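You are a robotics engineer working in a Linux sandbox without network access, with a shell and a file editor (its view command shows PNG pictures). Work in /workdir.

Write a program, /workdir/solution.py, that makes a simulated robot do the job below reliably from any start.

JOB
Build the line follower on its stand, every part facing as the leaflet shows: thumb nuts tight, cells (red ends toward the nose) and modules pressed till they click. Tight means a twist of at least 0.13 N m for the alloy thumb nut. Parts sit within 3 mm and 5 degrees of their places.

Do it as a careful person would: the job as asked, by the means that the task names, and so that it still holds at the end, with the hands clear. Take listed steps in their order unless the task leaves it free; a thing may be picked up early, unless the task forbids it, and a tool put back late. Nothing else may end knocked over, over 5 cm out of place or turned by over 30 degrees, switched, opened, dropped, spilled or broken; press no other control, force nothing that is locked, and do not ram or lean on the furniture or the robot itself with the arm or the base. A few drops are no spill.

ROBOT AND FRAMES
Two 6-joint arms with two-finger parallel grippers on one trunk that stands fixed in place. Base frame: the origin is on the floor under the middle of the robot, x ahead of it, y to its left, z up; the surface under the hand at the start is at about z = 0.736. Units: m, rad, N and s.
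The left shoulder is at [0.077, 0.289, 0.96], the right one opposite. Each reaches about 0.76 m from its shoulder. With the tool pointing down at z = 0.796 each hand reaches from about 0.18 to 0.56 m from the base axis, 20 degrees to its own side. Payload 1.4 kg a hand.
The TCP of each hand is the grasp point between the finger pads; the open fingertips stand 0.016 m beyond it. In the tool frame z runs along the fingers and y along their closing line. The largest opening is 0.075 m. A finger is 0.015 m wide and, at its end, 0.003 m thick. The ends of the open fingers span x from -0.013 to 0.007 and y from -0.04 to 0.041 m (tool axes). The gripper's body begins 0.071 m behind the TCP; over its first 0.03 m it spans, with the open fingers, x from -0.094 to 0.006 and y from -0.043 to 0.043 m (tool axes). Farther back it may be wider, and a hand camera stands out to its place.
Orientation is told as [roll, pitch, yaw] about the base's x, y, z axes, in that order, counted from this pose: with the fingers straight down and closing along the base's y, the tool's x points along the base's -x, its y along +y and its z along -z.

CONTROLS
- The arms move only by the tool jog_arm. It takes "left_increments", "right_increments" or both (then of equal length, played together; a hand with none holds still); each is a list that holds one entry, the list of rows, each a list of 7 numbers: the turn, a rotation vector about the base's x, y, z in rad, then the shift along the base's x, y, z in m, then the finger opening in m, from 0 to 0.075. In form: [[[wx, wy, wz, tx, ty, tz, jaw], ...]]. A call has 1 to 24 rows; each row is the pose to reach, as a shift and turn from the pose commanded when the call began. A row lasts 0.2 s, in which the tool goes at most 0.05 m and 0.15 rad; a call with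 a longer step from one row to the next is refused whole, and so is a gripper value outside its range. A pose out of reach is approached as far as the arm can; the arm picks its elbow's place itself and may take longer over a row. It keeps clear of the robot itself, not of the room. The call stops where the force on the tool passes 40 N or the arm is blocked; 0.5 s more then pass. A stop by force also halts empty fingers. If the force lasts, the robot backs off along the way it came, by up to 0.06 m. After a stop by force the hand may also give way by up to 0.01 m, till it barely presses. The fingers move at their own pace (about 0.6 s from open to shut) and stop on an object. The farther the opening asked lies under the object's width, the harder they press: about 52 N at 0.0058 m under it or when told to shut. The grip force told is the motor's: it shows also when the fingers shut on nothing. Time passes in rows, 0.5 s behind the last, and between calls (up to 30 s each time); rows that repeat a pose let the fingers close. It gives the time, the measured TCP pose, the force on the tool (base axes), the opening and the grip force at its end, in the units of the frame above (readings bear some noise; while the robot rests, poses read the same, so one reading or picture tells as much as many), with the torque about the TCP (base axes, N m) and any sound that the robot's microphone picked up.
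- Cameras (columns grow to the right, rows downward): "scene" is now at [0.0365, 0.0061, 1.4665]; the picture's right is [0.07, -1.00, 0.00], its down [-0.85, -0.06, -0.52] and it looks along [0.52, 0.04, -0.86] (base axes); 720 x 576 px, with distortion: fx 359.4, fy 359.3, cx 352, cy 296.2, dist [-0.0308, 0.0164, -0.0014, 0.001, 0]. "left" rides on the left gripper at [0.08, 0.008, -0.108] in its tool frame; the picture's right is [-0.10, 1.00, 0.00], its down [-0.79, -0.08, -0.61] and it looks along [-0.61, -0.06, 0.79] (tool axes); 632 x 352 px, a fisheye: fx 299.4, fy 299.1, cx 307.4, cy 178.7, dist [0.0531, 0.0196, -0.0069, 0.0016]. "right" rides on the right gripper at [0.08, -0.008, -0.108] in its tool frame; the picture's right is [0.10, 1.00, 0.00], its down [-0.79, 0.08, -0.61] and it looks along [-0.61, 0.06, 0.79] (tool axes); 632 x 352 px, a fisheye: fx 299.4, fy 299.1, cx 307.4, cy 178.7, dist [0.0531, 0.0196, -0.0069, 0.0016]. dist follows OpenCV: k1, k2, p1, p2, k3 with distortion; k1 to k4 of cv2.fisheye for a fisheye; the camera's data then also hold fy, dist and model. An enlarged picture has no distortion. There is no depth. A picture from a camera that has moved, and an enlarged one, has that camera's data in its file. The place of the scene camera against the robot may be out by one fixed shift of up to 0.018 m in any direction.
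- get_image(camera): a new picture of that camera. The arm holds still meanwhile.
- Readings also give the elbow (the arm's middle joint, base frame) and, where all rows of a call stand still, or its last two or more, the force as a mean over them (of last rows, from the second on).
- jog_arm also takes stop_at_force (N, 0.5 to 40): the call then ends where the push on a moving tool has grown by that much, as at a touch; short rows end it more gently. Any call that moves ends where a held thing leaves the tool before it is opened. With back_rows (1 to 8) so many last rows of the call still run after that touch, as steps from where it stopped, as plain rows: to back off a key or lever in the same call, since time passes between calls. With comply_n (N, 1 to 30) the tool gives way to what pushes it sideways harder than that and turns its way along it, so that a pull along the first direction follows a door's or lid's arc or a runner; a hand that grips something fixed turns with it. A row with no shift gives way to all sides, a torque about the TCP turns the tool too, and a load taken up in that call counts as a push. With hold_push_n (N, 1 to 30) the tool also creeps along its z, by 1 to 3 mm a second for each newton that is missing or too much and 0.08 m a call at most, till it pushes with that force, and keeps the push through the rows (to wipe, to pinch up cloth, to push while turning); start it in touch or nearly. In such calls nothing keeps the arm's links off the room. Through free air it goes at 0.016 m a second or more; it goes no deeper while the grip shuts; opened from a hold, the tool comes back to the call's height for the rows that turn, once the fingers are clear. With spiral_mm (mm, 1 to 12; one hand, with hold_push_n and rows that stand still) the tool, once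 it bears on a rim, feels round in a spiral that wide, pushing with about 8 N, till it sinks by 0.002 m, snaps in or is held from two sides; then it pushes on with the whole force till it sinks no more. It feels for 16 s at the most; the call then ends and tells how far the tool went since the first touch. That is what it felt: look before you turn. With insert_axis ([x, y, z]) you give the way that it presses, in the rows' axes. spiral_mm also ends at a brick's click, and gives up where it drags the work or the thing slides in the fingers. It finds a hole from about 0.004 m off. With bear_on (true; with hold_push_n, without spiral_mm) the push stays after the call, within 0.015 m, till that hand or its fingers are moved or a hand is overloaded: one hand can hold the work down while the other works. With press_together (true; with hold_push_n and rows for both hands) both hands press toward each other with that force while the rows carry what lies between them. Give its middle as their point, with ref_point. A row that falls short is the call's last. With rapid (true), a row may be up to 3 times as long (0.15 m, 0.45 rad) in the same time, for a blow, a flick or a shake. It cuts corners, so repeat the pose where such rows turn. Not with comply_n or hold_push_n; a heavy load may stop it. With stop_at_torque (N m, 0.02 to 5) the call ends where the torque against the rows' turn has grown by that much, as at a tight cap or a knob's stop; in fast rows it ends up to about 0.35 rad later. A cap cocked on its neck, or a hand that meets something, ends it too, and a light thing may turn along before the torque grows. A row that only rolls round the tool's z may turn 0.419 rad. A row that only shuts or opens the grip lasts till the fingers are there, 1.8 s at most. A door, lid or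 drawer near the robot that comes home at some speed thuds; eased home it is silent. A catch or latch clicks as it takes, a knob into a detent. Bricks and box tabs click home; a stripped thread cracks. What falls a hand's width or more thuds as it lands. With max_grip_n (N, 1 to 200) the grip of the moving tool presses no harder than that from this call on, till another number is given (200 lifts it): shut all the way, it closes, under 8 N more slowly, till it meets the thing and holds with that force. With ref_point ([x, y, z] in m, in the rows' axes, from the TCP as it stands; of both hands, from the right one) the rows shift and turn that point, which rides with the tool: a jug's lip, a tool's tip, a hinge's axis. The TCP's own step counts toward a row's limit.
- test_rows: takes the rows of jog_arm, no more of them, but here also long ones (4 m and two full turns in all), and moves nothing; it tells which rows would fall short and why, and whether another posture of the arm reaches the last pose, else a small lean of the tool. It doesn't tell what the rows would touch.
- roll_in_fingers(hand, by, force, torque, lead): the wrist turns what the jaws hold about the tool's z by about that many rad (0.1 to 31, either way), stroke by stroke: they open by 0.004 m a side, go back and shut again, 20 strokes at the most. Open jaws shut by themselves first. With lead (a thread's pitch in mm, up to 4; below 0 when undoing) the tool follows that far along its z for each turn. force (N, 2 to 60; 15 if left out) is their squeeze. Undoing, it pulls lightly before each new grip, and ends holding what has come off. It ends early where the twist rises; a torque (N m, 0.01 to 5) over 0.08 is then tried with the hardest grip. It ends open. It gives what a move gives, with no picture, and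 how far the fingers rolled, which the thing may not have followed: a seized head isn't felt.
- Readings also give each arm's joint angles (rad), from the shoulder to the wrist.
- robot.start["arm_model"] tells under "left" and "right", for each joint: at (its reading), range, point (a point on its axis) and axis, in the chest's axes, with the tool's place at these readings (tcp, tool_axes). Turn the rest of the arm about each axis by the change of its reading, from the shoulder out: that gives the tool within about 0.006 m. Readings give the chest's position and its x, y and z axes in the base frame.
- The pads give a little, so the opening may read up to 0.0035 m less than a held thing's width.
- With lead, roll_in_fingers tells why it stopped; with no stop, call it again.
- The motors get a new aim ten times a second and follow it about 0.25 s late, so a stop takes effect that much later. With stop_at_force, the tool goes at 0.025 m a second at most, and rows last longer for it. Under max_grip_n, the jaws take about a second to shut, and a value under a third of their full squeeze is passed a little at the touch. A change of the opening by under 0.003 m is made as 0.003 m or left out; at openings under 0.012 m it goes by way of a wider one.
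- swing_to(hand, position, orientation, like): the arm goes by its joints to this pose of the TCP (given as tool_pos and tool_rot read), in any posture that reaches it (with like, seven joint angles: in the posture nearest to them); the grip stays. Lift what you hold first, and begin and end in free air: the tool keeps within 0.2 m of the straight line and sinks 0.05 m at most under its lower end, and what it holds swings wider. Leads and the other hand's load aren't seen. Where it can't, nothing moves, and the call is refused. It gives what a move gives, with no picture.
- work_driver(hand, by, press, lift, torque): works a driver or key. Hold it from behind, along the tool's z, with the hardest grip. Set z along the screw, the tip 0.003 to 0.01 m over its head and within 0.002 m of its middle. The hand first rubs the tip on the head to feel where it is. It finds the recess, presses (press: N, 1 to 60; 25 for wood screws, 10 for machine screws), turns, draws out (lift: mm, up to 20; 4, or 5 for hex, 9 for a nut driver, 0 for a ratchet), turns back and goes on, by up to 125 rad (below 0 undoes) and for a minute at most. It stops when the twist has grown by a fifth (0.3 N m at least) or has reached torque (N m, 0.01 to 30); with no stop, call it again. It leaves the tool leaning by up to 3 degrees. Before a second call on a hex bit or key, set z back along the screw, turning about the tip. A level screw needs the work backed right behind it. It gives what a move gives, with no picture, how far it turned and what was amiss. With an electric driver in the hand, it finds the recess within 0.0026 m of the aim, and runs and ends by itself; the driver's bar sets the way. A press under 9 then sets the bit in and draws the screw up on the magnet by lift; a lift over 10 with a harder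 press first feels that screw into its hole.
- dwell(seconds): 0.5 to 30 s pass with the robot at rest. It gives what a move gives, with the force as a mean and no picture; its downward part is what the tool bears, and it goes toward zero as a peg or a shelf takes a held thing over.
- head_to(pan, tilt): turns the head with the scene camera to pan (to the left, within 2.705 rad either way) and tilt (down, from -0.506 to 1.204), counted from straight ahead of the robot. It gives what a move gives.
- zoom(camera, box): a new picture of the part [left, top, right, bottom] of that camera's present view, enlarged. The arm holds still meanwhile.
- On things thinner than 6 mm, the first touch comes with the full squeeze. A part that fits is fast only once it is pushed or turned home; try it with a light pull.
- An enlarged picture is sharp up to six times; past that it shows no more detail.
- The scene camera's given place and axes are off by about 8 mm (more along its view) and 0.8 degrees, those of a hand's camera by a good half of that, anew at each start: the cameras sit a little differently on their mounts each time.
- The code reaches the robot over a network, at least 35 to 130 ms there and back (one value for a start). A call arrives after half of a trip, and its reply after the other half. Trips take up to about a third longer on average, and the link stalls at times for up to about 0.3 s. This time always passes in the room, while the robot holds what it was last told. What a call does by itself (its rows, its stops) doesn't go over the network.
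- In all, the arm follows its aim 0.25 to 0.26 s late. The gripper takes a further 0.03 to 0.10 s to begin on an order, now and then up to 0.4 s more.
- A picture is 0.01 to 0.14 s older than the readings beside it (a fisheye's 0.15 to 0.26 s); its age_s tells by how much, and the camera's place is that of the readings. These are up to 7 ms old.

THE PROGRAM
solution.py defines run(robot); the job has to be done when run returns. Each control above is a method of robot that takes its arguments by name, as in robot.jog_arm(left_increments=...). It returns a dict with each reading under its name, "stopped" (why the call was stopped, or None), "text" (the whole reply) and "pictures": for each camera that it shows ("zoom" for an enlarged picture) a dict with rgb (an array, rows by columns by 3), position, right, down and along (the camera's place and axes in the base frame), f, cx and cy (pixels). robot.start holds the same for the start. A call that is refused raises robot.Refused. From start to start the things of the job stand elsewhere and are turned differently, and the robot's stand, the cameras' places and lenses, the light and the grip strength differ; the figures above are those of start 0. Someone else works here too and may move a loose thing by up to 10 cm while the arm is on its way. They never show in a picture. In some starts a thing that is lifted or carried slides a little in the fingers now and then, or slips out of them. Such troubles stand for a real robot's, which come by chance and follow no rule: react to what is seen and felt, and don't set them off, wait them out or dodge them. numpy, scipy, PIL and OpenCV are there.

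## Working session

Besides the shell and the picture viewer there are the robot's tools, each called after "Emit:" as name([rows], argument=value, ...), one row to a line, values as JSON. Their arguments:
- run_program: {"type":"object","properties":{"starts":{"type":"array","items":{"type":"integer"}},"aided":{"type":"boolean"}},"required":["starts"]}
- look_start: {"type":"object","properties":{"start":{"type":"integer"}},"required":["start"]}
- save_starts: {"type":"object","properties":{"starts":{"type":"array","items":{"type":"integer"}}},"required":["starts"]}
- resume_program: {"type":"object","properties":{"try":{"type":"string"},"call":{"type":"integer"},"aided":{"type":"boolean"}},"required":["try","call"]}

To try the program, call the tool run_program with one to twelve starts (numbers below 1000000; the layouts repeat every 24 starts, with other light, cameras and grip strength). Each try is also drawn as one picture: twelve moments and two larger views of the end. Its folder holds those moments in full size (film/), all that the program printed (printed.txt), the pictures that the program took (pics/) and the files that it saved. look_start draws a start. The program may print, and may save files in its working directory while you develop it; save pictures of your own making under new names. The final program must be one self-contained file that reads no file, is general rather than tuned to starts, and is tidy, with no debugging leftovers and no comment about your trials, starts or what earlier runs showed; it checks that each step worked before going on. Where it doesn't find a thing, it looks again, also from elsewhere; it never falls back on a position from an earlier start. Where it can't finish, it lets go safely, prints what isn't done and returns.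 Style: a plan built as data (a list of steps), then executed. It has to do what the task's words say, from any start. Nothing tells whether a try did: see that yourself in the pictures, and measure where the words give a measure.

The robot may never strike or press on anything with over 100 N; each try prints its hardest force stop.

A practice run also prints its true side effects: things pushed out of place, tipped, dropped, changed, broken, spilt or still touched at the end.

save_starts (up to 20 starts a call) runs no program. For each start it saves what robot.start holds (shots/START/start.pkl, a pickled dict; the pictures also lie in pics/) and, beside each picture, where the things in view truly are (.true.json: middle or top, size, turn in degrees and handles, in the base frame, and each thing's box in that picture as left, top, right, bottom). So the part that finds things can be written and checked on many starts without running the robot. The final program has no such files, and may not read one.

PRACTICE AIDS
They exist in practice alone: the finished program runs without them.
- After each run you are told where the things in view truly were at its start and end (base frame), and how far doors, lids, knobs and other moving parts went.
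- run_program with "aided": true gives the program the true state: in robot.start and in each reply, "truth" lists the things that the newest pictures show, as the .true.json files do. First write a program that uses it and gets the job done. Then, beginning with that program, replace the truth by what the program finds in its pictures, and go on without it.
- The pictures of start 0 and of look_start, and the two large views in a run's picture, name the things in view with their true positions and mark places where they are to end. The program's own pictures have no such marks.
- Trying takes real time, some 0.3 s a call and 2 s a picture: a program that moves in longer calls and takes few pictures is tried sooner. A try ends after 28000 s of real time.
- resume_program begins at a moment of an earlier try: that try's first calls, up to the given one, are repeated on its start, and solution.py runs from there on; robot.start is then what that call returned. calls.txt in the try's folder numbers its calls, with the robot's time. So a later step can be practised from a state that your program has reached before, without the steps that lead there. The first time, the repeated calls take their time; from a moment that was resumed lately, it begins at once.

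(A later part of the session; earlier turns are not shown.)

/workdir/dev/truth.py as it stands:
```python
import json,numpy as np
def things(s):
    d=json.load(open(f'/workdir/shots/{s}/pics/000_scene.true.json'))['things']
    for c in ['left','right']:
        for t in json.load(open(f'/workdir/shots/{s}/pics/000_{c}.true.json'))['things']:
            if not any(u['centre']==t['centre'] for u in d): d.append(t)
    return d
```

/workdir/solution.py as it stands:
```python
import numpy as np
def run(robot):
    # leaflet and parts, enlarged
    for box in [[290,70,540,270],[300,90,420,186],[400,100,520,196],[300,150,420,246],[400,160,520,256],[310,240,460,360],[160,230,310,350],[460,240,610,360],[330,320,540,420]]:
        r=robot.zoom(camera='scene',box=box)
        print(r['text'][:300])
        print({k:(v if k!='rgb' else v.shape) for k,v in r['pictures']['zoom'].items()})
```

View /workdir/pics/m1.png

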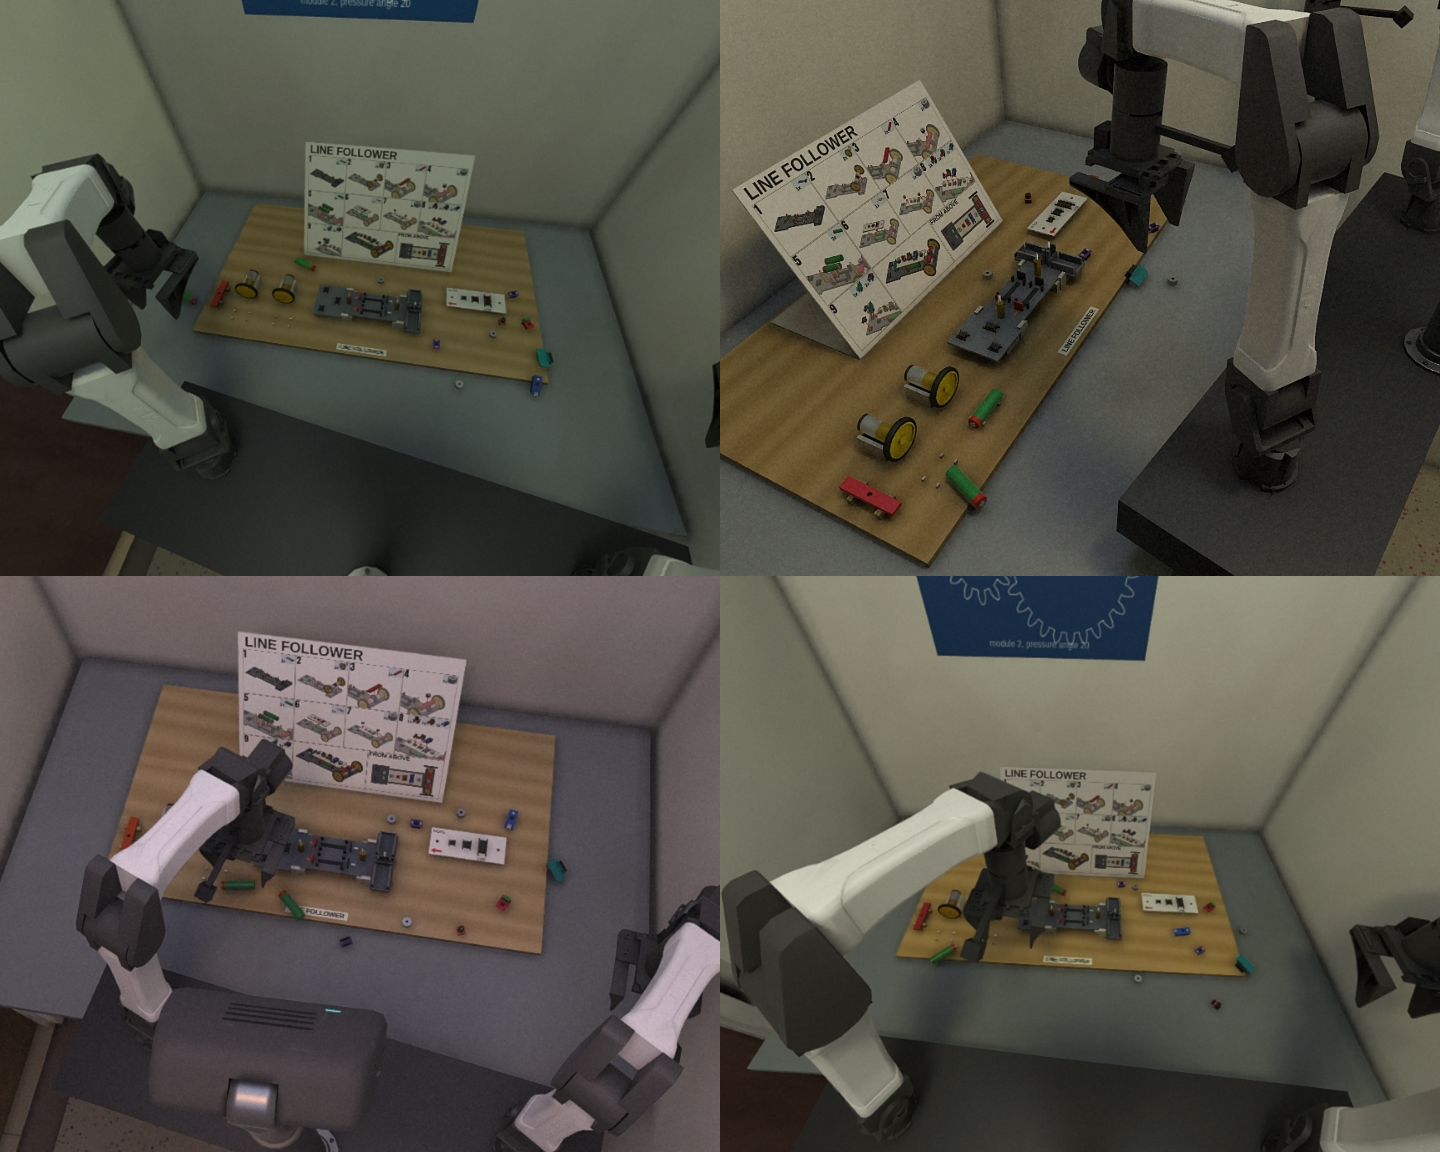

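```bash
cd /workdir/dev; cat > kin0.py <<'E'
import numpy as np,pickle
from scipy.spatial.transform import Rotation as Rot
np.set_printoptions(precision=4,suppress=True,linewidth=200)
def poe(m,q):
    T=np.eye(4)
    for i in range(7):
        a=np.array(m['axis'][i],float)
        if not a.any(): continue
        a/=np.linalg.norm(a)
        R=Rot.from_rotvec(a*(q[i]-m['at'][i])).as_matrix(); p=np.array(m['point'][i])
        A=np.eye(4);A[:3,:3]=R;A[:3,3]=p-R@p
        T=T@A
    E=np.eye(4);E[:3,:3]=np.array(m['tool_axes']).T;E[:3,3]=m['tcp']
    return T@E,T
if __name__=='__main__':
  for s in [0,1,5]:
    d=pickle.load(open(f'../shots/{s}/start.pkl','rb'))
    for h in ['left','right']:
        m=d['arm_model'][h]
        q0=[0,0,0,np.pi/2,0,np.pi/2,0]
        print(h)
        for i in range(7):
            q=list(q0[:i])+list(m['at'][i:])
            T=poe(m,q)[1]
            print(i,T[:3,:3]@m['point'][i]+T[:3,3],T[:3,:3]@m['axis'][i])
        print(poe(m,q0)[0])
E
python3 kin0.py | head -52
```

```text
left
0 [ 0.06    0.3    -0.0409] [ 0.  0. -1.]
1 [0.08 0.3  0.  ] [0. 1. 0.]
2 [0.08 0.3  0.  ] [0. 0. 0.]
3 [0.08  0.3   0.264] [ 0.  1. -0.]
4 [0.325 0.3   0.324] [ 0.  1. -0.]
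5 [0.399  0.3    0.3636] [-0.0001  0.      1.    ]
6 [0.4343 0.3    0.3241] [-1.      0.0001 -0.0002]
[[ 0.0002  0.0001  1.      0.5653]
 [-0.      1.     -0.0001  0.3   ]
 [-1.     -0.      0.0002  0.2801]
 [ 0.      0.      0.      1.    ]]
right
0 [ 0.06   -0.3    -0.0409] [0. 0. 1.]
1 [ 0.08 -0.3   0.  ] [-0.  1.  0.]
2 [ 0.08 -0.3   0.  ] [0. 0. 0.]
3 [ 0.08  -0.3    0.264] [-0.  1.  0.]
4 [ 0.325 -0.3    0.324] [-0.  1. -0.]
5 [ 0.399  -0.3     0.3635] [-0.      0.0001 -1.    ]
6 [ 0.4343 -0.3     0.324 ] [ 1.  0. -0.]
[[-0.0001 -0.0001  1.      0.5653]
 [ 0.      1.      0.     -0.3   ]
 [-1.      0.0001 -0.      0.28  ]
 [ 0.      0.      0.      1.    ]]
left
0 [ 0.06    0.3    -0.0409] [ 0.  0. -1.]
1 [0.08 0.3  0.  ] [0.0001 1.     0.    ]
2 [0.08 0.3  0.  ] [0. 0. 0.]
3 [0.08  0.3   0.264] [ 0.0001  1.     -0.    ]
4 [0.325 0.3   0.324] [ 0.0001  1.     -0.    ]
5 [0.3989 0.2999 0.3635] [-0.  0.  1.]
6 [0.4343 0.3    0.324 ] [-1.      0.0001  0.    ]
[[ 0.      0.0002  1.      0.5653]
 [-0.0002  1.     -0.0001  0.3   ]
 [-1.     -0.0001 -0.      0.28  ]
 [ 0.      0.      0.      1.    ]]
right
0 [ 0.06   -0.3    -0.0409] [0. 0. 1.]
1 [ 0.08   -0.2999 -0.    ] [0.0001 1.     0.    ]
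2 [ 0.08   -0.2999 -0.    ] [0. 0. 0.]
3 [ 0.08  -0.3    0.264] [ 0.0001  1.     -0.    ]
4 [ 0.325 -0.3    0.324] [ 0.0001  1.     -0.    ]
5 [ 0.399  -0.3     0.3636] [ 0.0001 -0.     -1.0001]
6 [ 0.4343 -0.3     0.324 ] [ 1.     -0.      0.0001]
[[ 0.0001 -0.      1.      0.5653]
 [ 0.      1.     -0.     -0.3   ]
 [-1.      0.0001  0.0001  0.2801]
 [ 0.      0.      0.      1.    ]]
left
0 [ 0.06    0.3    -0.0409] [ 0.  0. -1.]
1 [0.08   0.2999 0.    ] [-0.0001  1.      0.    ]
2 [0.08   0.2999 0.    ] [0. 0. 0.]
```

```bash
cd /workdir/dev; cat > x_base.py <<'E'
import numpy as np, pickle, time, cv2
from scipy.spatial.transform import Rotation as Rot
np.set_printoptions(precision=4,suppress=True,linewidth=200)
R0=np.diag([-1.,1,-1])
SIDE={'left':1,'right':-1}
def rx(a): c,s=np.cos(a),np.sin(a); return np.array([[1,0,0],[0,c,-s],[0,s,c]])
def ry(a): c,s=np.cos(a),np.sin(a); return np.array([[c,0,s],[0,1,0],[-s,0,c]])
def rz(a): c,s=np.cos(a),np.sin(a); return np.array([[c,-s,0],[s,c,0],[0,0,1]])
def mk(R,p):
    T=np.eye(4);T[:3,:3]=R;T[:3,3]=p;return T
def canon(h,q):
    s=-SIDE[h]
    return np.array([s*q[0],q[1],q[3]-np.pi/2,q[4],s*(q[5]-np.pi/2),s*q[6]])
def uncanon(h,a):
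    s=-SIDE[h]
    return [s*a[0],a[1],0.,a[2]+np.pi/2,a[3],s*a[4]+np.pi/2,s*a[5]]
def fk(h,a):
    T=mk(rz(a[0]),[.06,.3*SIDE[h],.96])@mk(ry(a[1]),[.02,0,0])@mk(ry(a[2]),[0,0,.264])@mk(ry(a[3]),[.245,0,.06])@mk(rz(-a[4]),[.074,0,0])@mk(rx(a[5]),[0,0,0])
    return T@mk(ry(np.pi/2),[.1663,0,-.044])
def pose(r,h):
    return mk(Rot.from_euler('xyz',r[h+'_tool_rot']).as_matrix()@R0,r[h+'_tool_pos'])
def tool(p,roll=0,pitch=0,yaw=0): return mk(rz(yaw)@ry(pitch)@rx(roll)@R0,p)
class Rec:
    def __init__(s,robot):
        s.robot=robot;s.log=[];s.last=robot.start;s.Refused=robot.Refused;s.add('start',{},robot.start);s.cmd={h:pose(robot.start,h) for h in SIDE};s.jaw={h:.075 for h in SIDE}
    def add(s,n,k,r):
        e={a:b for a,b in r.items() if a!='pictures'}
        e['pictures']={c:{a:b for a,b in p.items() if a!='rgb'} for c,p in r.get('pictures',{}).items()}
        s.log.append((n,k,e,time.time()))
    def __getattr__(s,n):
        def f(**k):
            r=getattr(s.robot,n)(**k);s.add(n,k,r)
            if 'left_tool_pos' in r: s.last=r
            return r
        return f
    def save(s): pickle.dump(s.log,open('log.pkl','wb'))
    def rows(s,h,T,n=None,jaw=None,hold=2):
        C=s.cmd[h];d=T[:3,3]-C[:3,3];w=Rot.from_matrix(T[:3,:3]@C[:3,:3].T).as_rotvec()
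        if jaw is not None: s.jaw[h]=jaw
        n=n or max(1,int(np.ceil(max(np.linalg.norm(d)/.04,np.linalg.norm(w)/.14))))
        rows=[[*(w*min(i,n)/n),*(d*min(i,n)/n),s.jaw[h]] for i in range(1,min(24,n+hold)+1)]
        s.cmd[h]=T.copy()
        return [[[float(v) for v in r] for r in rows]]
    def go(s,h,T,n=None,jaw=None,hold=2,**k):
        return s.jog_arm(**{h+'_increments':s.rows(h,T,n,jaw,hold)},**k)
def err(A,B):
    return (A[:3,3]-B[:3,3])*1000,np.degrees(Rot.from_matrix(A[:3,:3]@B[:3,:3].T).as_rotvec())
def project(p,X):
    X=np.atleast_2d(X)-p['position'];c=np.c_[X@p['right'],X@p['down'],X@p['along']]
    x,y=c[:,0]/c[:,2],c[:,1]/c[:,2];r2=x*x+y*y
    if p.get('model')=='fisheye':
        r=np.sqrt(r2)+1e-12;t=np.arctan2(r*abs(c[:,2]),c[:,2]);k=p['dist'];g=t*(1+k[0]*t**2+k[1]*t**4+k[2]*t**6+k[3]*t**8)/r;x,y=x*g,y*g
    elif 'dist' in p:
        k=p['dist'];g=1+k[0]*r2+k[1]*r2**2+k[4]*r2**3
        x,y=x*g+2*k[2]*x*y+k[3]*(r2+2*x*x),y*g+k[2]*(r2+2*y*y)+2*k[3]*x*y
    return np.c_[p['f']*x+p['cx'],p.get('fy',p['f'])*y+p['cy']]
E
cat > x1.py <<'E'
def run(robot):
    R=Rec(robot)
    for h in SIDE: print(err(fk(h,canon(h,robot.start[h+'_joint angles'])),pose(robot.start,h)))
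    t=time.time()
    P={h:fk(h,[SIDE[h]*1.0,-.25,.45,1.37,0,0]) for h in SIDE}
    print(P)
    r=R.jog_arm(left_increments=R.rows('left',P['left'],n=20),right_increments=R.rows('right',P['right'],n=20))
    print(time.time()-t,r['text'],r.keys(),r['pictures'].keys())
    for h in SIDE: print(err(pose(r,h),P[h]))
    t=time.time()
    r=R.get_image(camera='scene');print(time.time()-t,r['text'],r.keys())
    for th in r['truth']:
        b=th['box'];c=np.array([b[0]+b[2],b[1]+b[3]])/2
        w=max(120,b[2]-b[0]+20,(b[3]-b[1]+20)*1.25)
        t=time.time()
        try: z=R.zoom(camera='scene',box=[float(v) for v in [max(0,c[0]-w/2),max(0,c[1]-w*.4),min(720,c[0]+w/2),min(576,c[1]+w*.4)]])
        except robot.Refused as e: print(e)
        print(th['name'],time.time()-t)
    print(z['text'],z['truth'])
    R.save()
E
cat x_base.py x1.py > ../solution.py
```

```text
(no output)
```

Emit:
run_program(starts=[8,13,15,19], aided=true)

```text
start 8: the program crashed; ended at 5 s after 2 calls; force stops 0; side effects: none; picture: runs/005_start8/film.png
truly, at the start (base frame, m): drive unit middle [0.507, 0.421, 0.777], turned -84.0 degrees; drive unit middle [0.517, 0.321, 0.777], turned -84.0 degrees; clamp bar middle [0.461, 0.493, 0.76], turned -84.0 degrees; upper deck middle [0.615, -0.159, 0.761], turned -84.0 degrees; lithium cell middle [0.426, 0.56, 0.742], turned -106.0 degrees; line sensor middle [0.491, -0.077, 0.752], turned 140.0 degrees; lithium cell middle [0.43, 0.304, 0.754], turned -84.0 degrees; line sensor middle [0.674, -0.166, 0.752], turned -123.0 degrees; alloy thumb nut middle [0.61, 0.192, 0.751], turned -132.0 degrees; alloy thumb nut middle [0.422, 0.131, 0.751], turned 170.0 degrees; alloy thumb nut middle [0.431, -0.101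, 0.751], turned -157.0 degrees; controller board middle [0.674, -0.346, 0.739], turned 136.0 degrees; driver module middle [0.518, -0.36, 0.739], turned -53.0 degrees; buzzer module middle [0.369, 0.043, 0.742], turned 178.0 degrees; range sensor middle [0.397, -0.228, 0.741], turned 162.0 degrees
truly, at the end (base frame, m): drive unit middle [0.507, 0.421, 0.777], turned -84.0 degrees; drive unit middle [0.517, 0.321, 0.777], turned -84.0 degrees; clamp bar middle [0.461, 0.493, 0.76], turned -84.0 degrees; upper deck middle [0.615, -0.159, 0.761], turned -84.0 degrees; lithium cell middle [0.426, 0.56, 0.742], turned -106.0 degrees; line sensor middle [0.491, -0.077, 0.752], turned 140.0 degrees; lithium cell middle [0.43, 0.304, 0.754], turned -84.0 degrees; line sensor middle [0.674, -0.166, 0.752], turned -123.0 degrees; alloy thumb nut middle [0.61, 0.192, 0.751], turned -132.0 degrees; alloy thumb nut middle [0.422, 0.131, 0.751], turned 170.0 degrees; alloy thumb nut middle [0.431, -0.101, 0.751], turned -157.0 degrees; controller board middle [0.674, -0.346, 0.739], turned 136.0 degrees; driver module middle [0.518, -0.36, 0.739], turned -53.0 degrees; buzzer module middle [0.369, 0.043, 0.742], turned 178.0 degrees; range sensor middle [0.397, -0.228, 0.741], turned 162.0 degrees
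.0364, -0.0591,  0.0583]))
{'left': array([[-0.5403, -0.8415,  0.0004,  0.148 ],
       [-0.8415,  0.5403,  0.0007,  0.4371],
       [-0.0008,  0.    , -1.    ,  0.9856],
       [ 0.    ,  0.    ,  0.    ,  1.    ]]), 'right': array([[-0.5403,  0.8415,  0.0004,  0.148 ],
       [ 0.8415,  0.5403, -0.0007, -0.4371],
       [-0.0008,  0.    , -1.    ,  0.9856],
       [ 0.    ,  0.    ,  0.    ,  1.    ]])}
2.5417561531066895 time: 5.0
left_tool_pos: [0.1482, 0.4405, 0.986]
left_tool_rot: [0.011, -0.009, 0.981]
left_ft_force: [2.3, 1.5, 2.1]
left_mean force: [1.98, 2.19, 1.72]
left_wrist_torque: [0.05, 0.0, -0.01]
left_finger_gap: 0.0751
left_grasp_force: 0.0
left_joint angles: [-0.997, -0.246, 0.0, 2.016, 1.363, 1.581, -0.016]
left_elbow: [0.036, 0.2629, 1.216]
right_tool_pos: [0.1497, -0.4396, 0.9863]
right_tool_rot: [-0.01, -0.007, -0.988]
right_ft_force: [2.0, -2.5, 1.5]
right_mean force: [2.14, -2.03, 1.99]
right_wrist_torque: [-0.05, 0.02, 0.05]
right_finger_gap: 0.0751
right_grasp_force: 0.1
right_joint angles: [-0.99, -0.243, 0.0, 2.012, 1.367, 1.581, 0.0]
right_elbow: [0.0361, -0.264, 1.216]
left joints allow a turn about the tool's z of: [2.269, -2.269]
right joints allow a turn about the tool's z of: [2.269, -2.269]
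chest position: [0.0001, -0.0001, 0.9601]
chest axes: [[1.0, 0.0, 0.0], [0.0, 1.0, 0.0], [0.0, 0.0, 1.0]] dict_keys(['stopped', 'text', 'time', 'left_tool_pos', 'left_tool_rot', 'left_ft_force', 'left_mean force', 'left_wrist_torque', 'left_finger_gap', 'left_grasp_force', 'left_joint angles', 'left_elbow', 'right_tool_pos', 'right_tool_rot', 'right_ft_force', 'right_mean force', 'right_wrist_torque', 'right_finger_gap', 'right_grasp_force', 'right_joint angles', 'right_elbow', "left joints allow a turn about the tool's z of", "right joints allow a turn about the tool's z of", 'chest position', 'chest axes', 'truth', 'pictures']) dict_keys([])
(array([0.1776, 3.4133, 0.4121]), array([ 0.7386,  0.2694, -1.0855]))
(array([ 1.6776, -2.5133,  0.7121]), array([-0.6104,  0.2864,  0.6853]))
1.6055948734283447 taken dict_keys(['stopped', 'text', 'taken', 'truth', 'pictures'])
Traceback (most recent call last):
  File "solution.py", line 69, in run
    b=th['box'];c=np.array([b[0]+b[2],b[1]+b[3]])/2
      ~~^^^^^^^
KeyError: 'box'

start 13: the program crashed; ended at 5 s after 2 calls; force stops 0; side effects: none; picture: runs/005_start13/film.png
truly, at the start (base frame, m): drive unit middle [0.625, 0.2, 0.79], turned -101.0 degrees; drive unit middle [0.605, 0.102, 0.79], turned -101.0 degrees; clamp bar middle [0.603, 0.283, 0.773], turned -101.0 degrees; upper deck middle [0.555, -0.385, 0.774], turned -101.0 degrees; lithium cell middle [0.437, -0.033, 0.767], turned -89.0 degrees; line sensor middle [0.434, -0.283, 0.765], turned 94.0 degrees; lithium cell middle [0.512, 0.088, 0.767], turned 65.0 degrees; line sensor middle [0.359, -0.152, 0.753], turned 131.0 degrees; alloy thumb nut middle [0.566, -0.287, 0.764], turned 103.0 degrees; alloy thumb nut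 middle [0.475, -0.408, 0.764], turned 96.0 degrees; alloy thumb nut middle [0.387, -0.556, 0.752], turned -94.0 degrees; controller board middle [0.507, -0.573, 0.752], turned -89.0 degrees; driver module middle [0.317, -0.515, 0.755], turned -116.0 degrees; buzzer module middle [0.368, -0.363, 0.767], turned 140.0 degrees; range sensor middle [0.337, -0.266, 0.754], turned 88.0 degrees; robot chassis middle [0.545, -0.107, 0.795], turned -101.0 degrees
truly, at the end (base frame, m): drive unit middle [0.625, 0.2, 0.79], turned -101.0 degrees; drive unit middle [0.605, 0.102, 0.79], turned -101.0 degrees; clamp bar middle [0.603, 0.283, 0.773], turned -101.0 degrees; upper deck middle [0.555, -0.385, 0.774], turned -101.0 degrees; lithium cell middle [0.437, -0.033, 0.767], turned -89.0 degrees; line sensor middle [0.434, -0.283, 0.765], turned 94.0 degrees; lithium cell middle [0.512, 0.088, 0.767], turned 65.0 degrees; line sensor middle [0.359, -0.152, 0.753], turned 131.0 degrees; alloy thumb nut middle [0.566, -0.287, 0.764], turned 103.0 degrees; alloy thumb nut middle [0.475, -0.408, 0.764], turned 96.0 degrees; alloy thumb nut middle [0.387, -0.556, 0.752], turned -94.0 degrees; controller board middle [0.507, -0.573, 0.752], turned -89.0 degrees; driver module middle [0.317, -0.515, 0.755], turned -116.0 degrees; buzzer module middle [0.368, -0.363, 0.767], turned 140.0 degrees; range sensor middle [0.337, -0.266, 0.754], turned 88.0 degrees
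0131, -0.0497, -0.0001]))
{'left': array([[-0.5403, -0.8415,  0.0004,  0.148 ],
       [-0.8415,  0.5403,  0.0007,  0.4371],
       [-0.0008,  0.    , -1.    ,  0.9856],
       [ 0.    ,  0.    ,  0.    ,  1.    ]]), 'right': array([[-0.5403,  0.8415,  0.0004,  0.148 ],
       [ 0.8415,  0.5403, -0.0007, -0.4371],
       [-0.0008,  0.    , -1.    ,  0.9856],
       [ 0.    ,  0.    ,  0.    ,  1.    ]])}
2.342233419418335 time: 5.0
left_tool_pos: [0.1477, 0.4402, 0.9873]
left_tool_rot: [0.012, -0.007, 0.99]
left_ft_force: [2.7, 2.0, 1.8]
left_mean force: [2.27, 1.98, 1.57]
left_wrist_torque: [0.03, 0.0, -0.05]
left_finger_gap: 0.075
left_grasp_force: 0.0
left_joint angles: [-0.997, -0.244, 0.0, 2.009, 1.37, 1.583, -0.009]
left_elbow: [0.036, 0.2631, 1.2159]
right_tool_pos: [0.151, -0.4392, 0.9862]
right_tool_rot: [0.0, -0.007, -1.005]
right_ft_force: [1.6, -2.0, 1.6]
right_mean force: [2.13, -2.15, 2.19]
right_wrist_torque: [-0.03, 0.03, -0.01]
right_finger_gap: 0.075
right_grasp_force: 0.2
right_joint angles: [-0.995, -0.243, 0.0, 2.011, 1.367, 1.571, 0.01]
right_elbow: [0.0359, -0.2639, 1.2161]
left joints allow a turn about the tool's z of: [2.269, -2.269]
right joints allow a turn about the tool's z of: [2.269, -2.269]
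chest position: [0.0001, 0.0002, 0.9599]
chest axes: [[1.0, 0.0, 0.0], [0.0, 1.0, 0.0], [0.0, 0.0, 1.0]] dict_keys(['stopped', 'text', 'time', 'left_tool_pos', 'left_tool_rot', 'left_ft_force', 'left_mean force', 'left_wrist_torque', 'left_finger_gap', 'left_grasp_force', 'left_joint angles', 'left_elbow', 'right_tool_pos', 'right_tool_rot', 'right_ft_force', 'right_mean force', 'right_wrist_torque', 'right_finger_gap', 'right_grasp_force', 'right_joint angles', 'right_elbow', "left joints allow a turn about the tool's z of", "right joints allow a turn about the tool's z of", 'chest position', 'chest axes', 'truth', 'pictures']) dict_keys([])
(array([-0.3224,  3.1133,  1.7121]), array([ 0.6725,  0.3831, -0.5703]))
(array([ 2.9776, -2.1133,  0.6121]), array([-0.2996, -0.1913, -0.2865]))
1.1457161903381348 taken dict_keys(['stopped', 'text', 'taken', 'truth', 'pictures'])
Traceback (most recent call last):
  File "solution.py", line 69, in run
    b=th['box'];c=np.array([b[0]+b[2],b[1]+b[3]])/2
      ~~^^^^^^^
KeyError: 'box'

start 15: the program crashed; ended at 4 s after 2 calls; force stops 0; side effects: none; picture: runs/005_start15/film.png
truly, at the start (base frame, m): drive unit middle [0.491, 0.499, 0.782], turned -78.0 degrees; drive unit middle [0.511, 0.401, 0.782], turned -78.0 degrees; clamp bar middle [0.439, 0.567, 0.765], turned -79.0 degrees; upper deck middle [0.654, -0.068, 0.766], turned -79.0 degrees; lithium cell middle [0.357, 0.483, 0.759], turned -9.0 degrees; line sensor middle [0.535, 0.001, 0.757], turned -174.0 degrees; lithium cell middle [0.426, 0.376, 0.759], turned -79.0 degrees; line sensor middle [0.482, -0.147, 0.757], turned -15.0 degrees; alloy thumb nut middle [0.635, 0.154, 0.756], turned -15.0 degrees; alloy thumb nut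 middle [0.374, -0.043, 0.744], turned -6.0 degrees; alloy thumb nut middle [0.496, -0.276, 0.746], turned -7.0 degrees; controller board middle [0.632, -0.287, 0.745], turned -133.0 degrees; driver module middle [0.697, -0.238, 0.747], turned 9.0 degrees; buzzer module middle [0.743, -0.08, 0.759], turned -48.0 degrees; range sensor middle [0.431, -0.01, 0.751], turned -170.0 degrees; robot chassis middle [0.537, 0.185, 0.787], turned -79.0 degrees
truly, at the end (base frame, m): drive unit middle [0.491, 0.499, 0.782], turned -78.0 degrees; drive unit middle [0.511, 0.401, 0.782], turned -78.0 degrees; clamp bar middle [0.439, 0.567, 0.765], turned -79.0 degrees; upper deck middle [0.654, -0.068, 0.766], turned -79.0 degrees; lithium cell middle [0.357, 0.483, 0.759], turned -9.0 degrees; line sensor middle [0.535, 0.001, 0.757], turned -174.0 degrees; lithium cell middle [0.426, 0.376, 0.759], turned -79.0 degrees; line sensor middle [0.482, -0.147, 0.757], turned -15.0 degrees; alloy thumb nut middle [0.635, 0.154, 0.756], turned -15.0 degrees; alloy thumb nut middle [0.374, -0.043, 0.744], turned -6.0 degrees; alloy thumb nut middle [0.496, -0.276, 0.746], turned -7.0 degrees; controller board middle [0.632, -0.287, 0.745], turned -133.0 degrees; driver module middle [0.697, -0.238, 0.747], turned 9.0 degrees; buzzer module middle [0.743, -0.08, 0.759], turned -48.0 degrees; range sensor middle [0.431, -0.01, 0.751], turned -170.0 degrees
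.    ,  1.    ]]), 'right': array([[-0.5403,  0.8415,  0.0004,  0.148 ],
       [ 0.8415,  0.5403, -0.0007, -0.4371],
       [-0.0008,  0.    , -1.    ,  0.9856],
       [ 0.    ,  0.    ,  0.    ,  1.    ]])}
2.2900466918945312 time: 3.9
left_tool_pos: [0.1849, 0.3662, 0.9944]
left_tool_rot: [0.014, 0.003, 0.731]
left_ft_force: [-1.3, 0.2, -0.6]
left_wrist_torque: [0.05, -0.02, -0.03]
left_finger_gap: 0.075
left_grasp_force: 0.3
left_joint angles: [-0.534, -0.328, 0.0, 2.042, 1.435, 1.583, 0.197]
left_elbow: [0.0039, 0.267, 1.21]
right_tool_pos: [0.1905, -0.4233, 0.9943]
right_tool_rot: [-0.01, 0.016, -0.663]
right_ft_force: [-1.8, 0.6, -1.4]
right_wrist_torque: [0.03, -0.02, -0.03]
right_finger_gap: 0.075
right_grasp_force: 0.1
right_joint angles: [-0.73, -0.171, 0.0, 1.927, 1.4, 1.583, -0.066]
right_elbow: [0.0411, -0.2832, 1.2199]
left joints allow a turn about the tool's z of: [2.269, -1.745]
right joints allow a turn about the tool's z of: [2.269, -2.094]
the right forearm leant on something, up to 19 N
chest position: [-0.0, -0.0001, 0.9601]
chest axes: [[1.0, 0.0, 0.0], [0.0, 1.0, -0.0001], [0.0, 0.0001, 1.0]]
stops so far: 1
stopped in row 17 (right hand): the arm was blocked (forearm on something outside); the commanded pose is now the measured one dict_keys(['stopped', 'text', 'time', 'left_tool_pos', 'left_tool_rot', 'left_ft_force', 'left_wrist_torque', 'left_finger_gap', 'left_grasp_force', 'left_joint angles', 'left_elbow', 'right_tool_pos', 'right_tool_rot', 'right_ft_force', 'right_wrist_torque', 'right_finger_gap', 'right_grasp_force', 'right_joint angles', 'right_elbow', "left joints allow a turn about the tool's z of", "right joints allow a turn about the tool's z of", 'the right forearm leant on something, up to 19 N', 'chest position', 'chest axes',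 'stops so far', 'stopped in row 17 (right hand)', 'truth', 'pictures']) dict_keys([])
(array([ 36.8776, -70.8867,   8.8121]), array([  0.3554,   0.754 , -15.4132]))
(array([42.4776, 13.7867,  8.7121]), array([ 0.3266,  1.0769, 19.3124]))
1.6089844703674316 taken dict_keys(['stopped', 'text', 'taken', 'truth', 'pictures'])
Traceback (most recent call last):
  File "solution.py", line 69, in run
    b=th['box'];c=np.array([b[0]+b[2],b[1]+b[3]])/2
      ~~^^^^^^^
KeyError: 'box'

start 19: the program crashed; ended at 4 s after 2 calls; force stops 0; side effects: none; picture: runs/005_start19/film.png
truly, at the start (base frame, m): drive unit middle [0.461, 0.467, 0.784], turned -82.0 degrees; drive unit middle [0.475, 0.368, 0.784], turned -82.0 degrees; clamp bar middle [0.413, 0.538, 0.767], turned -82.0 degrees; upper deck middle [0.59, -0.109, 0.768], turned -82.0 degrees; lithium cell middle [0.372, 0.182, 0.761], turned -124.0 degrees; line sensor middle [0.611, 0.001, 0.759], turned -172.0 degrees; lithium cell middle [0.381, 0.295, 0.761], turned -72.0 degrees; line sensor middle [0.336, 0.063, 0.747], turned 38.0 degrees; alloy thumb nut middle [0.605, 0.05, 0.758], turned -119.0 degrees; alloy thumb nut middle [0.403, -0.037, 0.758], turned 5.0 degrees; alloy thumb nut middle [0.659, -0.079, 0.758], turned 143.0 degrees; controller board middle [0.674, -0.179, 0.759], turned -93.0 degrees; driver module middle [0.494, -0.203, 0.761], turned -109.0 degrees; buzzer module middle [0.417, -0.138, 0.761], turned -149.0 degrees; range sensor middle [0.596, -0.289, 0.753], turned -96.0 degrees; robot chassis middle [0.488, 0.15, 0.789], turned -82.0 degrees
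truly, at the end (base frame, m): drive unit middle [0.461, 0.467, 0.784], turned -82.0 degrees; drive unit middle [0.475, 0.368, 0.784], turned -82.0 degrees; clamp bar middle [0.413, 0.538, 0.767], turned -82.0 degrees; upper deck middle [0.59, -0.109, 0.768], turned -82.0 degrees; lithium cell middle [0.372, 0.182, 0.761], turned -124.0 degrees; line sensor middle [0.611, 0.001, 0.759], turned -172.0 degrees; lithium cell middle [0.381, 0.295, 0.761], turned -72.0 degrees; line sensor middle [0.336, 0.063, 0.747], turned 38.0 degrees; alloy thumb nut middle [0.605, 0.05, 0.758], turned -119.0 degrees; alloy thumb nut middle [0.403, -0.037, 0.758], turned 5.0 degrees; alloy thumb nut middle [0.659, -0.079, 0.758], turned 143.0 degrees; controller board middle [0.674, -0.179, 0.759], turned -93.0 degrees; driver module middle [0.494, -0.203, 0.761], turned -109.0 degrees; buzzer module middle [0.417, -0.138, 0.761], turned -149.0 degrees; range sensor middle [0.596, -0.289, 0.753], turned -96.0 degrees; robot chassis middle [0.488, 0.15, 0.789], turned -82.0 degrees
 0.    ,  0.    ,  0.    ,  1.    ]]), 'right': array([[-0.5403,  0.8415,  0.0004,  0.148 ],
       [ 0.8415,  0.5403, -0.0007, -0.4371],
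       [-0.0008,  0.    , -1.    ,  0.9856],
       [ 0.    ,  0.    ,  0.    ,  1.    ]])}
2.0135557651519775 time: 3.9
left_tool_pos: [0.1984, 0.3832, 0.9853]
left_tool_rot: [0.01, -0.012, 0.73]
left_ft_force: [-0.3, -0.4, 0.8]
left_wrist_torque: [0.04, -0.02, -0.09]
left_finger_gap: 0.075
left_grasp_force: 0.0
left_joint angles: [-0.571, -0.265, 0.0, 2.033, 1.365, 1.583, 0.159]
left_elbow: [0.0179, 0.2729, 1.2148]
right_tool_pos: [0.1911, -0.4224, 0.9869]
right_tool_rot: [-0.003, 0.019, -0.656]
right_ft_force: [-1.0, 0.6, -0.8]
right_wrist_torque: [0.0, 0.06, -0.03]
right_finger_gap: 0.075
right_grasp_force: 0.1
right_joint angles: [-0.728, -0.169, 0.0, 1.957, 1.374, 1.576, -0.072]
right_elbow: [0.0421, -0.2841, 1.2201]
left joints allow a turn about the tool's z of: [2.443, -1.92]
right joints allow a turn about the tool's z of: [2.269, -2.094]
the right forearm leant on something, up to 22 N
chest position: [-0.0001, 0.0001, 0.9599]
chest axes: [[1.0, 0.0, 0.0001], [0.0, 1.0, -0.0001], [-0.0001, 0.0001, 1.0]]
stops so far: 1
stopped in row 17 (right hand): the arm was blocked; the commanded pose is now the measured one dict_keys(['stopped', 'text', 'time', 'left_tool_pos', 'left_tool_rot', 'left_ft_force', 'left_wrist_torque', 'left_finger_gap', 'left_grasp_force', 'left_joint angles', 'left_elbow', 'right_tool_pos', 'right_tool_rot', 'right_ft_force', 'right_wrist_torque', 'right_finger_gap', 'right_grasp_force', 'right_joint angles', 'right_elbow', "left joints allow a turn about the tool's z of", "right joints allow a turn about the tool's z of", 'the right forearm leant on something, up to 22 N', 'chest position', 'chest axes', 'stops so far', 'stopped in row 17 (right hand)', 'truth', 'pictures']) dict_keys([])
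(array([ 50.3776, -53.8867,  -0.2879]), array([  0.8628,   0.0198, -15.4659]))
(array([43.0776, 14.6867,  1.3121]), array([ 0.7228,  0.8982, 19.7107]))
1.237931489944458 taken dict_keys(['stopped', 'text', 'taken', 'truth', 'pictures'])
Traceback (most recent call last):
  File "solution.py", line 69, in run
    b=th['box'];c=np.array([b[0]+b[2],b[1]+b[3]])/2
      ~~^^^^^^^
KeyError: 'box'
```

```bash
cd /workdir; ls runs; ls runs/*start8 runs/*start8/pics | head -60; head -c 5000 runs/*start8/printed.txt
```

```text
003_start1
004_start1
005_start13
005_start15
005_start19
005_start8
runs/005_start8:
calls.txt
film
film.png
pics
printed.txt
solution.py

runs/005_start8/pics:
000_left.json
000_left.png
000_right.json
000_right.png
000_scene.json
000_scene.png
002_scene.json
002_scene.png
(array([ 0.0212, -0.1649, -0.1849]), array([-0.084 ,  0.1061,  0.0019]))
(array([-0.4805, -0.0057,  0.1833]), array([-0.0364, -0.0591,  0.0583]))
{'left': array([[-0.5403, -0.8415,  0.0004,  0.148 ],
       [-0.8415,  0.5403,  0.0007,  0.4371],
       [-0.0008,  0.    , -1.    ,  0.9856],
       [ 0.    ,  0.    ,  0.    ,  1.    ]]), 'right': array([[-0.5403,  0.8415,  0.0004,  0.148 ],
       [ 0.8415,  0.5403, -0.0007, -0.4371],
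       [-0.0008,  0.    , -1.    ,  0.9856],
       [ 0.    ,  0.    ,  0.    ,  1.    ]])}
2.5417561531066895 time: 5.0
left_tool_pos: [0.1482, 0.4405, 0.986]
left_tool_rot: [0.011, -0.009, 0.981]
left_ft_force: [2.3, 1.5, 2.1]
left_mean force: [1.98, 2.19, 1.72]
left_wrist_torque: [0.05, 0.0, -0.01]
left_finger_gap: 0.0751
left_grasp_force: 0.0
left_joint angles: [-0.997, -0.246, 0.0, 2.016, 1.363, 1.581, -0.016]
left_elbow: [0.036, 0.2629, 1.216]
right_tool_pos: [0.1497, -0.4396, 0.9863]
right_tool_rot: [-0.01, -0.007, -0.988]
right_ft_force: [2.0, -2.5, 1.5]
right_mean force: [2.14, -2.03, 1.99]
right_wrist_torque: [-0.05, 0.02, 0.05]
right_finger_gap: 0.0751
right_grasp_force: 0.1
right_joint angles: [-0.99, -0.243, 0.0, 2.012, 1.367, 1.581, 0.0]
right_elbow: [0.0361, -0.264, 1.216]
left joints allow a turn about the tool's z of: [2.269, -2.269]
right joints allow a turn about the tool's z of: [2.269, -2.269]
chest position: [0.0001, -0.0001, 0.9601]
chest axes: [[1.0, 0.0, 0.0], [0.0, 1.0, 0.0], [0.0, 0.0, 1.0]] dict_keys(['stopped', 'text', 'time', 'left_tool_pos', 'left_tool_rot', 'left_ft_force', 'left_mean force', 'left_wrist_torque', 'left_finger_gap', 'left_grasp_force', 'left_joint angles', 'left_elbow', 'right_tool_pos', 'right_tool_rot', 'right_ft_force', 'right_mean force', 'right_wrist_torque', 'right_finger_gap', 'right_grasp_force', 'right_joint angles', 'right_elbow', "left joints allow a turn about the tool's z of", "right joints allow a turn about the tool's z of", 'chest position', 'chest axes', 'truth', 'pictures']) dict_keys([])
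(array([0.1776, 3.4133, 0.4121]), array([ 0.7386,  0.2694, -1.0855]))
(array([ 1.6776, -2.5133,  0.7121]), array([-0.6104,  0.2864,  0.6853]))
1.6055948734283447 taken dict_keys(['stopped', 'text', 'taken', 'truth', 'pictures'])
Traceback (most recent call last):
  File "solution.py", line 69, in run
    b=th['box'];c=np.array([b[0]+b[2],b[1]+b[3]])/2
      ~~^^^^^^^
KeyError: 'box'
```

```bash
cd /workdir/dev; cat > ortho0.py <<'E'
from x_base import *
from truth import things
def frame(s):
    d=things(s)
    dk=[t for t in d if t['name']=='upper deck'][0]; bar=[t for t in d if t['name']=='clamp bar'][0]
    a=np.array(dk['centre']);b=np.array(bar['centre'])
    return d,a,b
if __name__=='__main__':
  out=[]
  for s in [0,2,3,4,6,7,10,11,13,14,15,16]:
    d,a,b=frame(s); c=[t for t in d if t['name']=='robot chassis'][0]
    v=a-b; ang=np.arctan2(v[1],v[0])
    R=rz(ang-np.radians(7.1))
    print(s,np.degrees(ang),c['yaw'],[(t['name'][:5],*np.round(R.T@(np.array(t['centre'])-c['centre']),4).tolist()) for t in d if t['name'] in('drive unit','clamp bar','upper deck')])
  for s in [1,12,19,29,8,9]:
    d,a,b=frame(s); v=a-b; R=rz(np.arctan2(v[1],v[0])-np.radians(7.1))
    o=a-R@[0.271,0.064,0.029]
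    p=pickle.load(open(f'../shots/{s}/start.pkl','rb'))['pictures']['scene']
    u,w=np.meshgrid(np.arange(-.9,.9,.002),np.arange(.7,-.5,-.002))
    X=o+np.c_[u.ravel(),w.ravel(),0*u.ravel()]@R.T
    uv=project(p,X).reshape(*u.shape,2).astype('f4')
    im=cv2.remap(p['rgb'][:,:,::-1].copy(),uv[...,0],uv[...,1],cv2.INTER_LINEAR)
    for x in np.arange(-.8,.9,.1):
        for y in np.arange(-.4,.7,.1): cv2.circle(im,(int(round((x+.9)/.002)),int(round((.7-y)/.002))),1 if abs(x)>.01 and abs(y)>.01 else 3,(0,255,255),-1)
    out.append(im)
  cv2.imwrite('../pics/m1.png',np.vstack([np.hstack(out[i:i+2]) for i in (0,2,4)]))
E
python3 ortho0.py
```

```text
0 -68.91336077267341 -76.0 [('drive', -0.3168, 0.0191, -0.005), ('drive', -0.2168, 0.019, -0.005), ('clamp', -0.3941, -0.0183, -0.023), ('upper', 0.2706, 0.0645, -0.021)]
2 -90.59769881961483 -98.0 [('drive', -0.3164, 0.0188, -0.005), ('drive', -0.2164, 0.0182, -0.005), ('clamp', -0.394, -0.0189, -0.022), ('upper', 0.2719, 0.064, -0.021)]
3 -92.30768573490077 -100.0 [('drive', -0.3173, 0.0184, -0.005), ('drive', -0.217, 0.0188, -0.005), ('clamp', -0.3942, -0.0187, -0.022), ('upper', 0.2712, 0.0642, -0.021)]
4 -76.10880882854515 -83.0 [('drive', -0.317, 0.0186, -0.005), ('drive', -0.2163, 0.0187, -0.005), ('clamp', -0.394, -0.0185, -0.022), ('upper', 0.2715, 0.0643, -0.021)]
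6 -77.76791482739566 -85.0 [('drive', -0.3176, 0.0185, -0.005), ('drive', -0.2172, 0.0185, -0.005), ('clamp', -0.3943, -0.0188, -0.023), ('upper', 0.2708, 0.064, -0.021)]
7 -69.32406840713843 -77.0 [('drive', -0.3174, 0.019, -0.005), ('drive', -0.2167, 0.0184, -0.005), ('clamp', -0.3945, -0.0189, -0.022), ('upper', 0.2716, 0.064, -0.021)]
10 -72.7275714342738 -80.0 [('drive', -0.3166, 0.0192, -0.005), ('drive', -0.2171, 0.0186, -0.005), ('clamp', -0.3935, -0.0188, -0.022), ('upper', 0.2716, 0.064, -0.021)]
11 -93.84817946092505 -101.0 [('drive', -0.3172, 0.0181, -0.005), ('drive', -0.2174, 0.018, -0.005), ('clamp', -0.3945, -0.0193, -0.022), ('upper', 0.2709, 0.0636, -0.021)]
13 -94.10999796127477 -101.0 [('drive', -0.3167, 0.0188, -0.005), ('drive', -0.2167, 0.0182, -0.005), ('clamp', -0.3938, -0.0189, -0.022), ('upper', 0.2708, 0.0639, -0.021)]
14 -84.86744556012702 -92.0 [('drive', -0.3168, 0.0191, -0.004), ('drive', -0.2168, 0.0186, -0.004), ('clamp', -0.3936, -0.0185, -0.022), ('upper', 0.272, 0.0644, -0.02)]
15 -71.29479007058386 -79.0 [('drive', -0.3168, 0.0181, -0.005), ('drive', -0.2168, 0.018, -0.005), ('clamp', -0.3939, -0.0192, -0.022), ('upper', 0.2714, 0.0637, -0.021)]
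16 -95.21762870921211 -103.0 [('drive', -0.3163, 0.019, -0.005), ('drive', -0.2169, 0.0182, -0.005), ('clamp', -0.3941, -0.0185, -0.023), ('upper', 0.2715, 0.0644, -0.021)]
```

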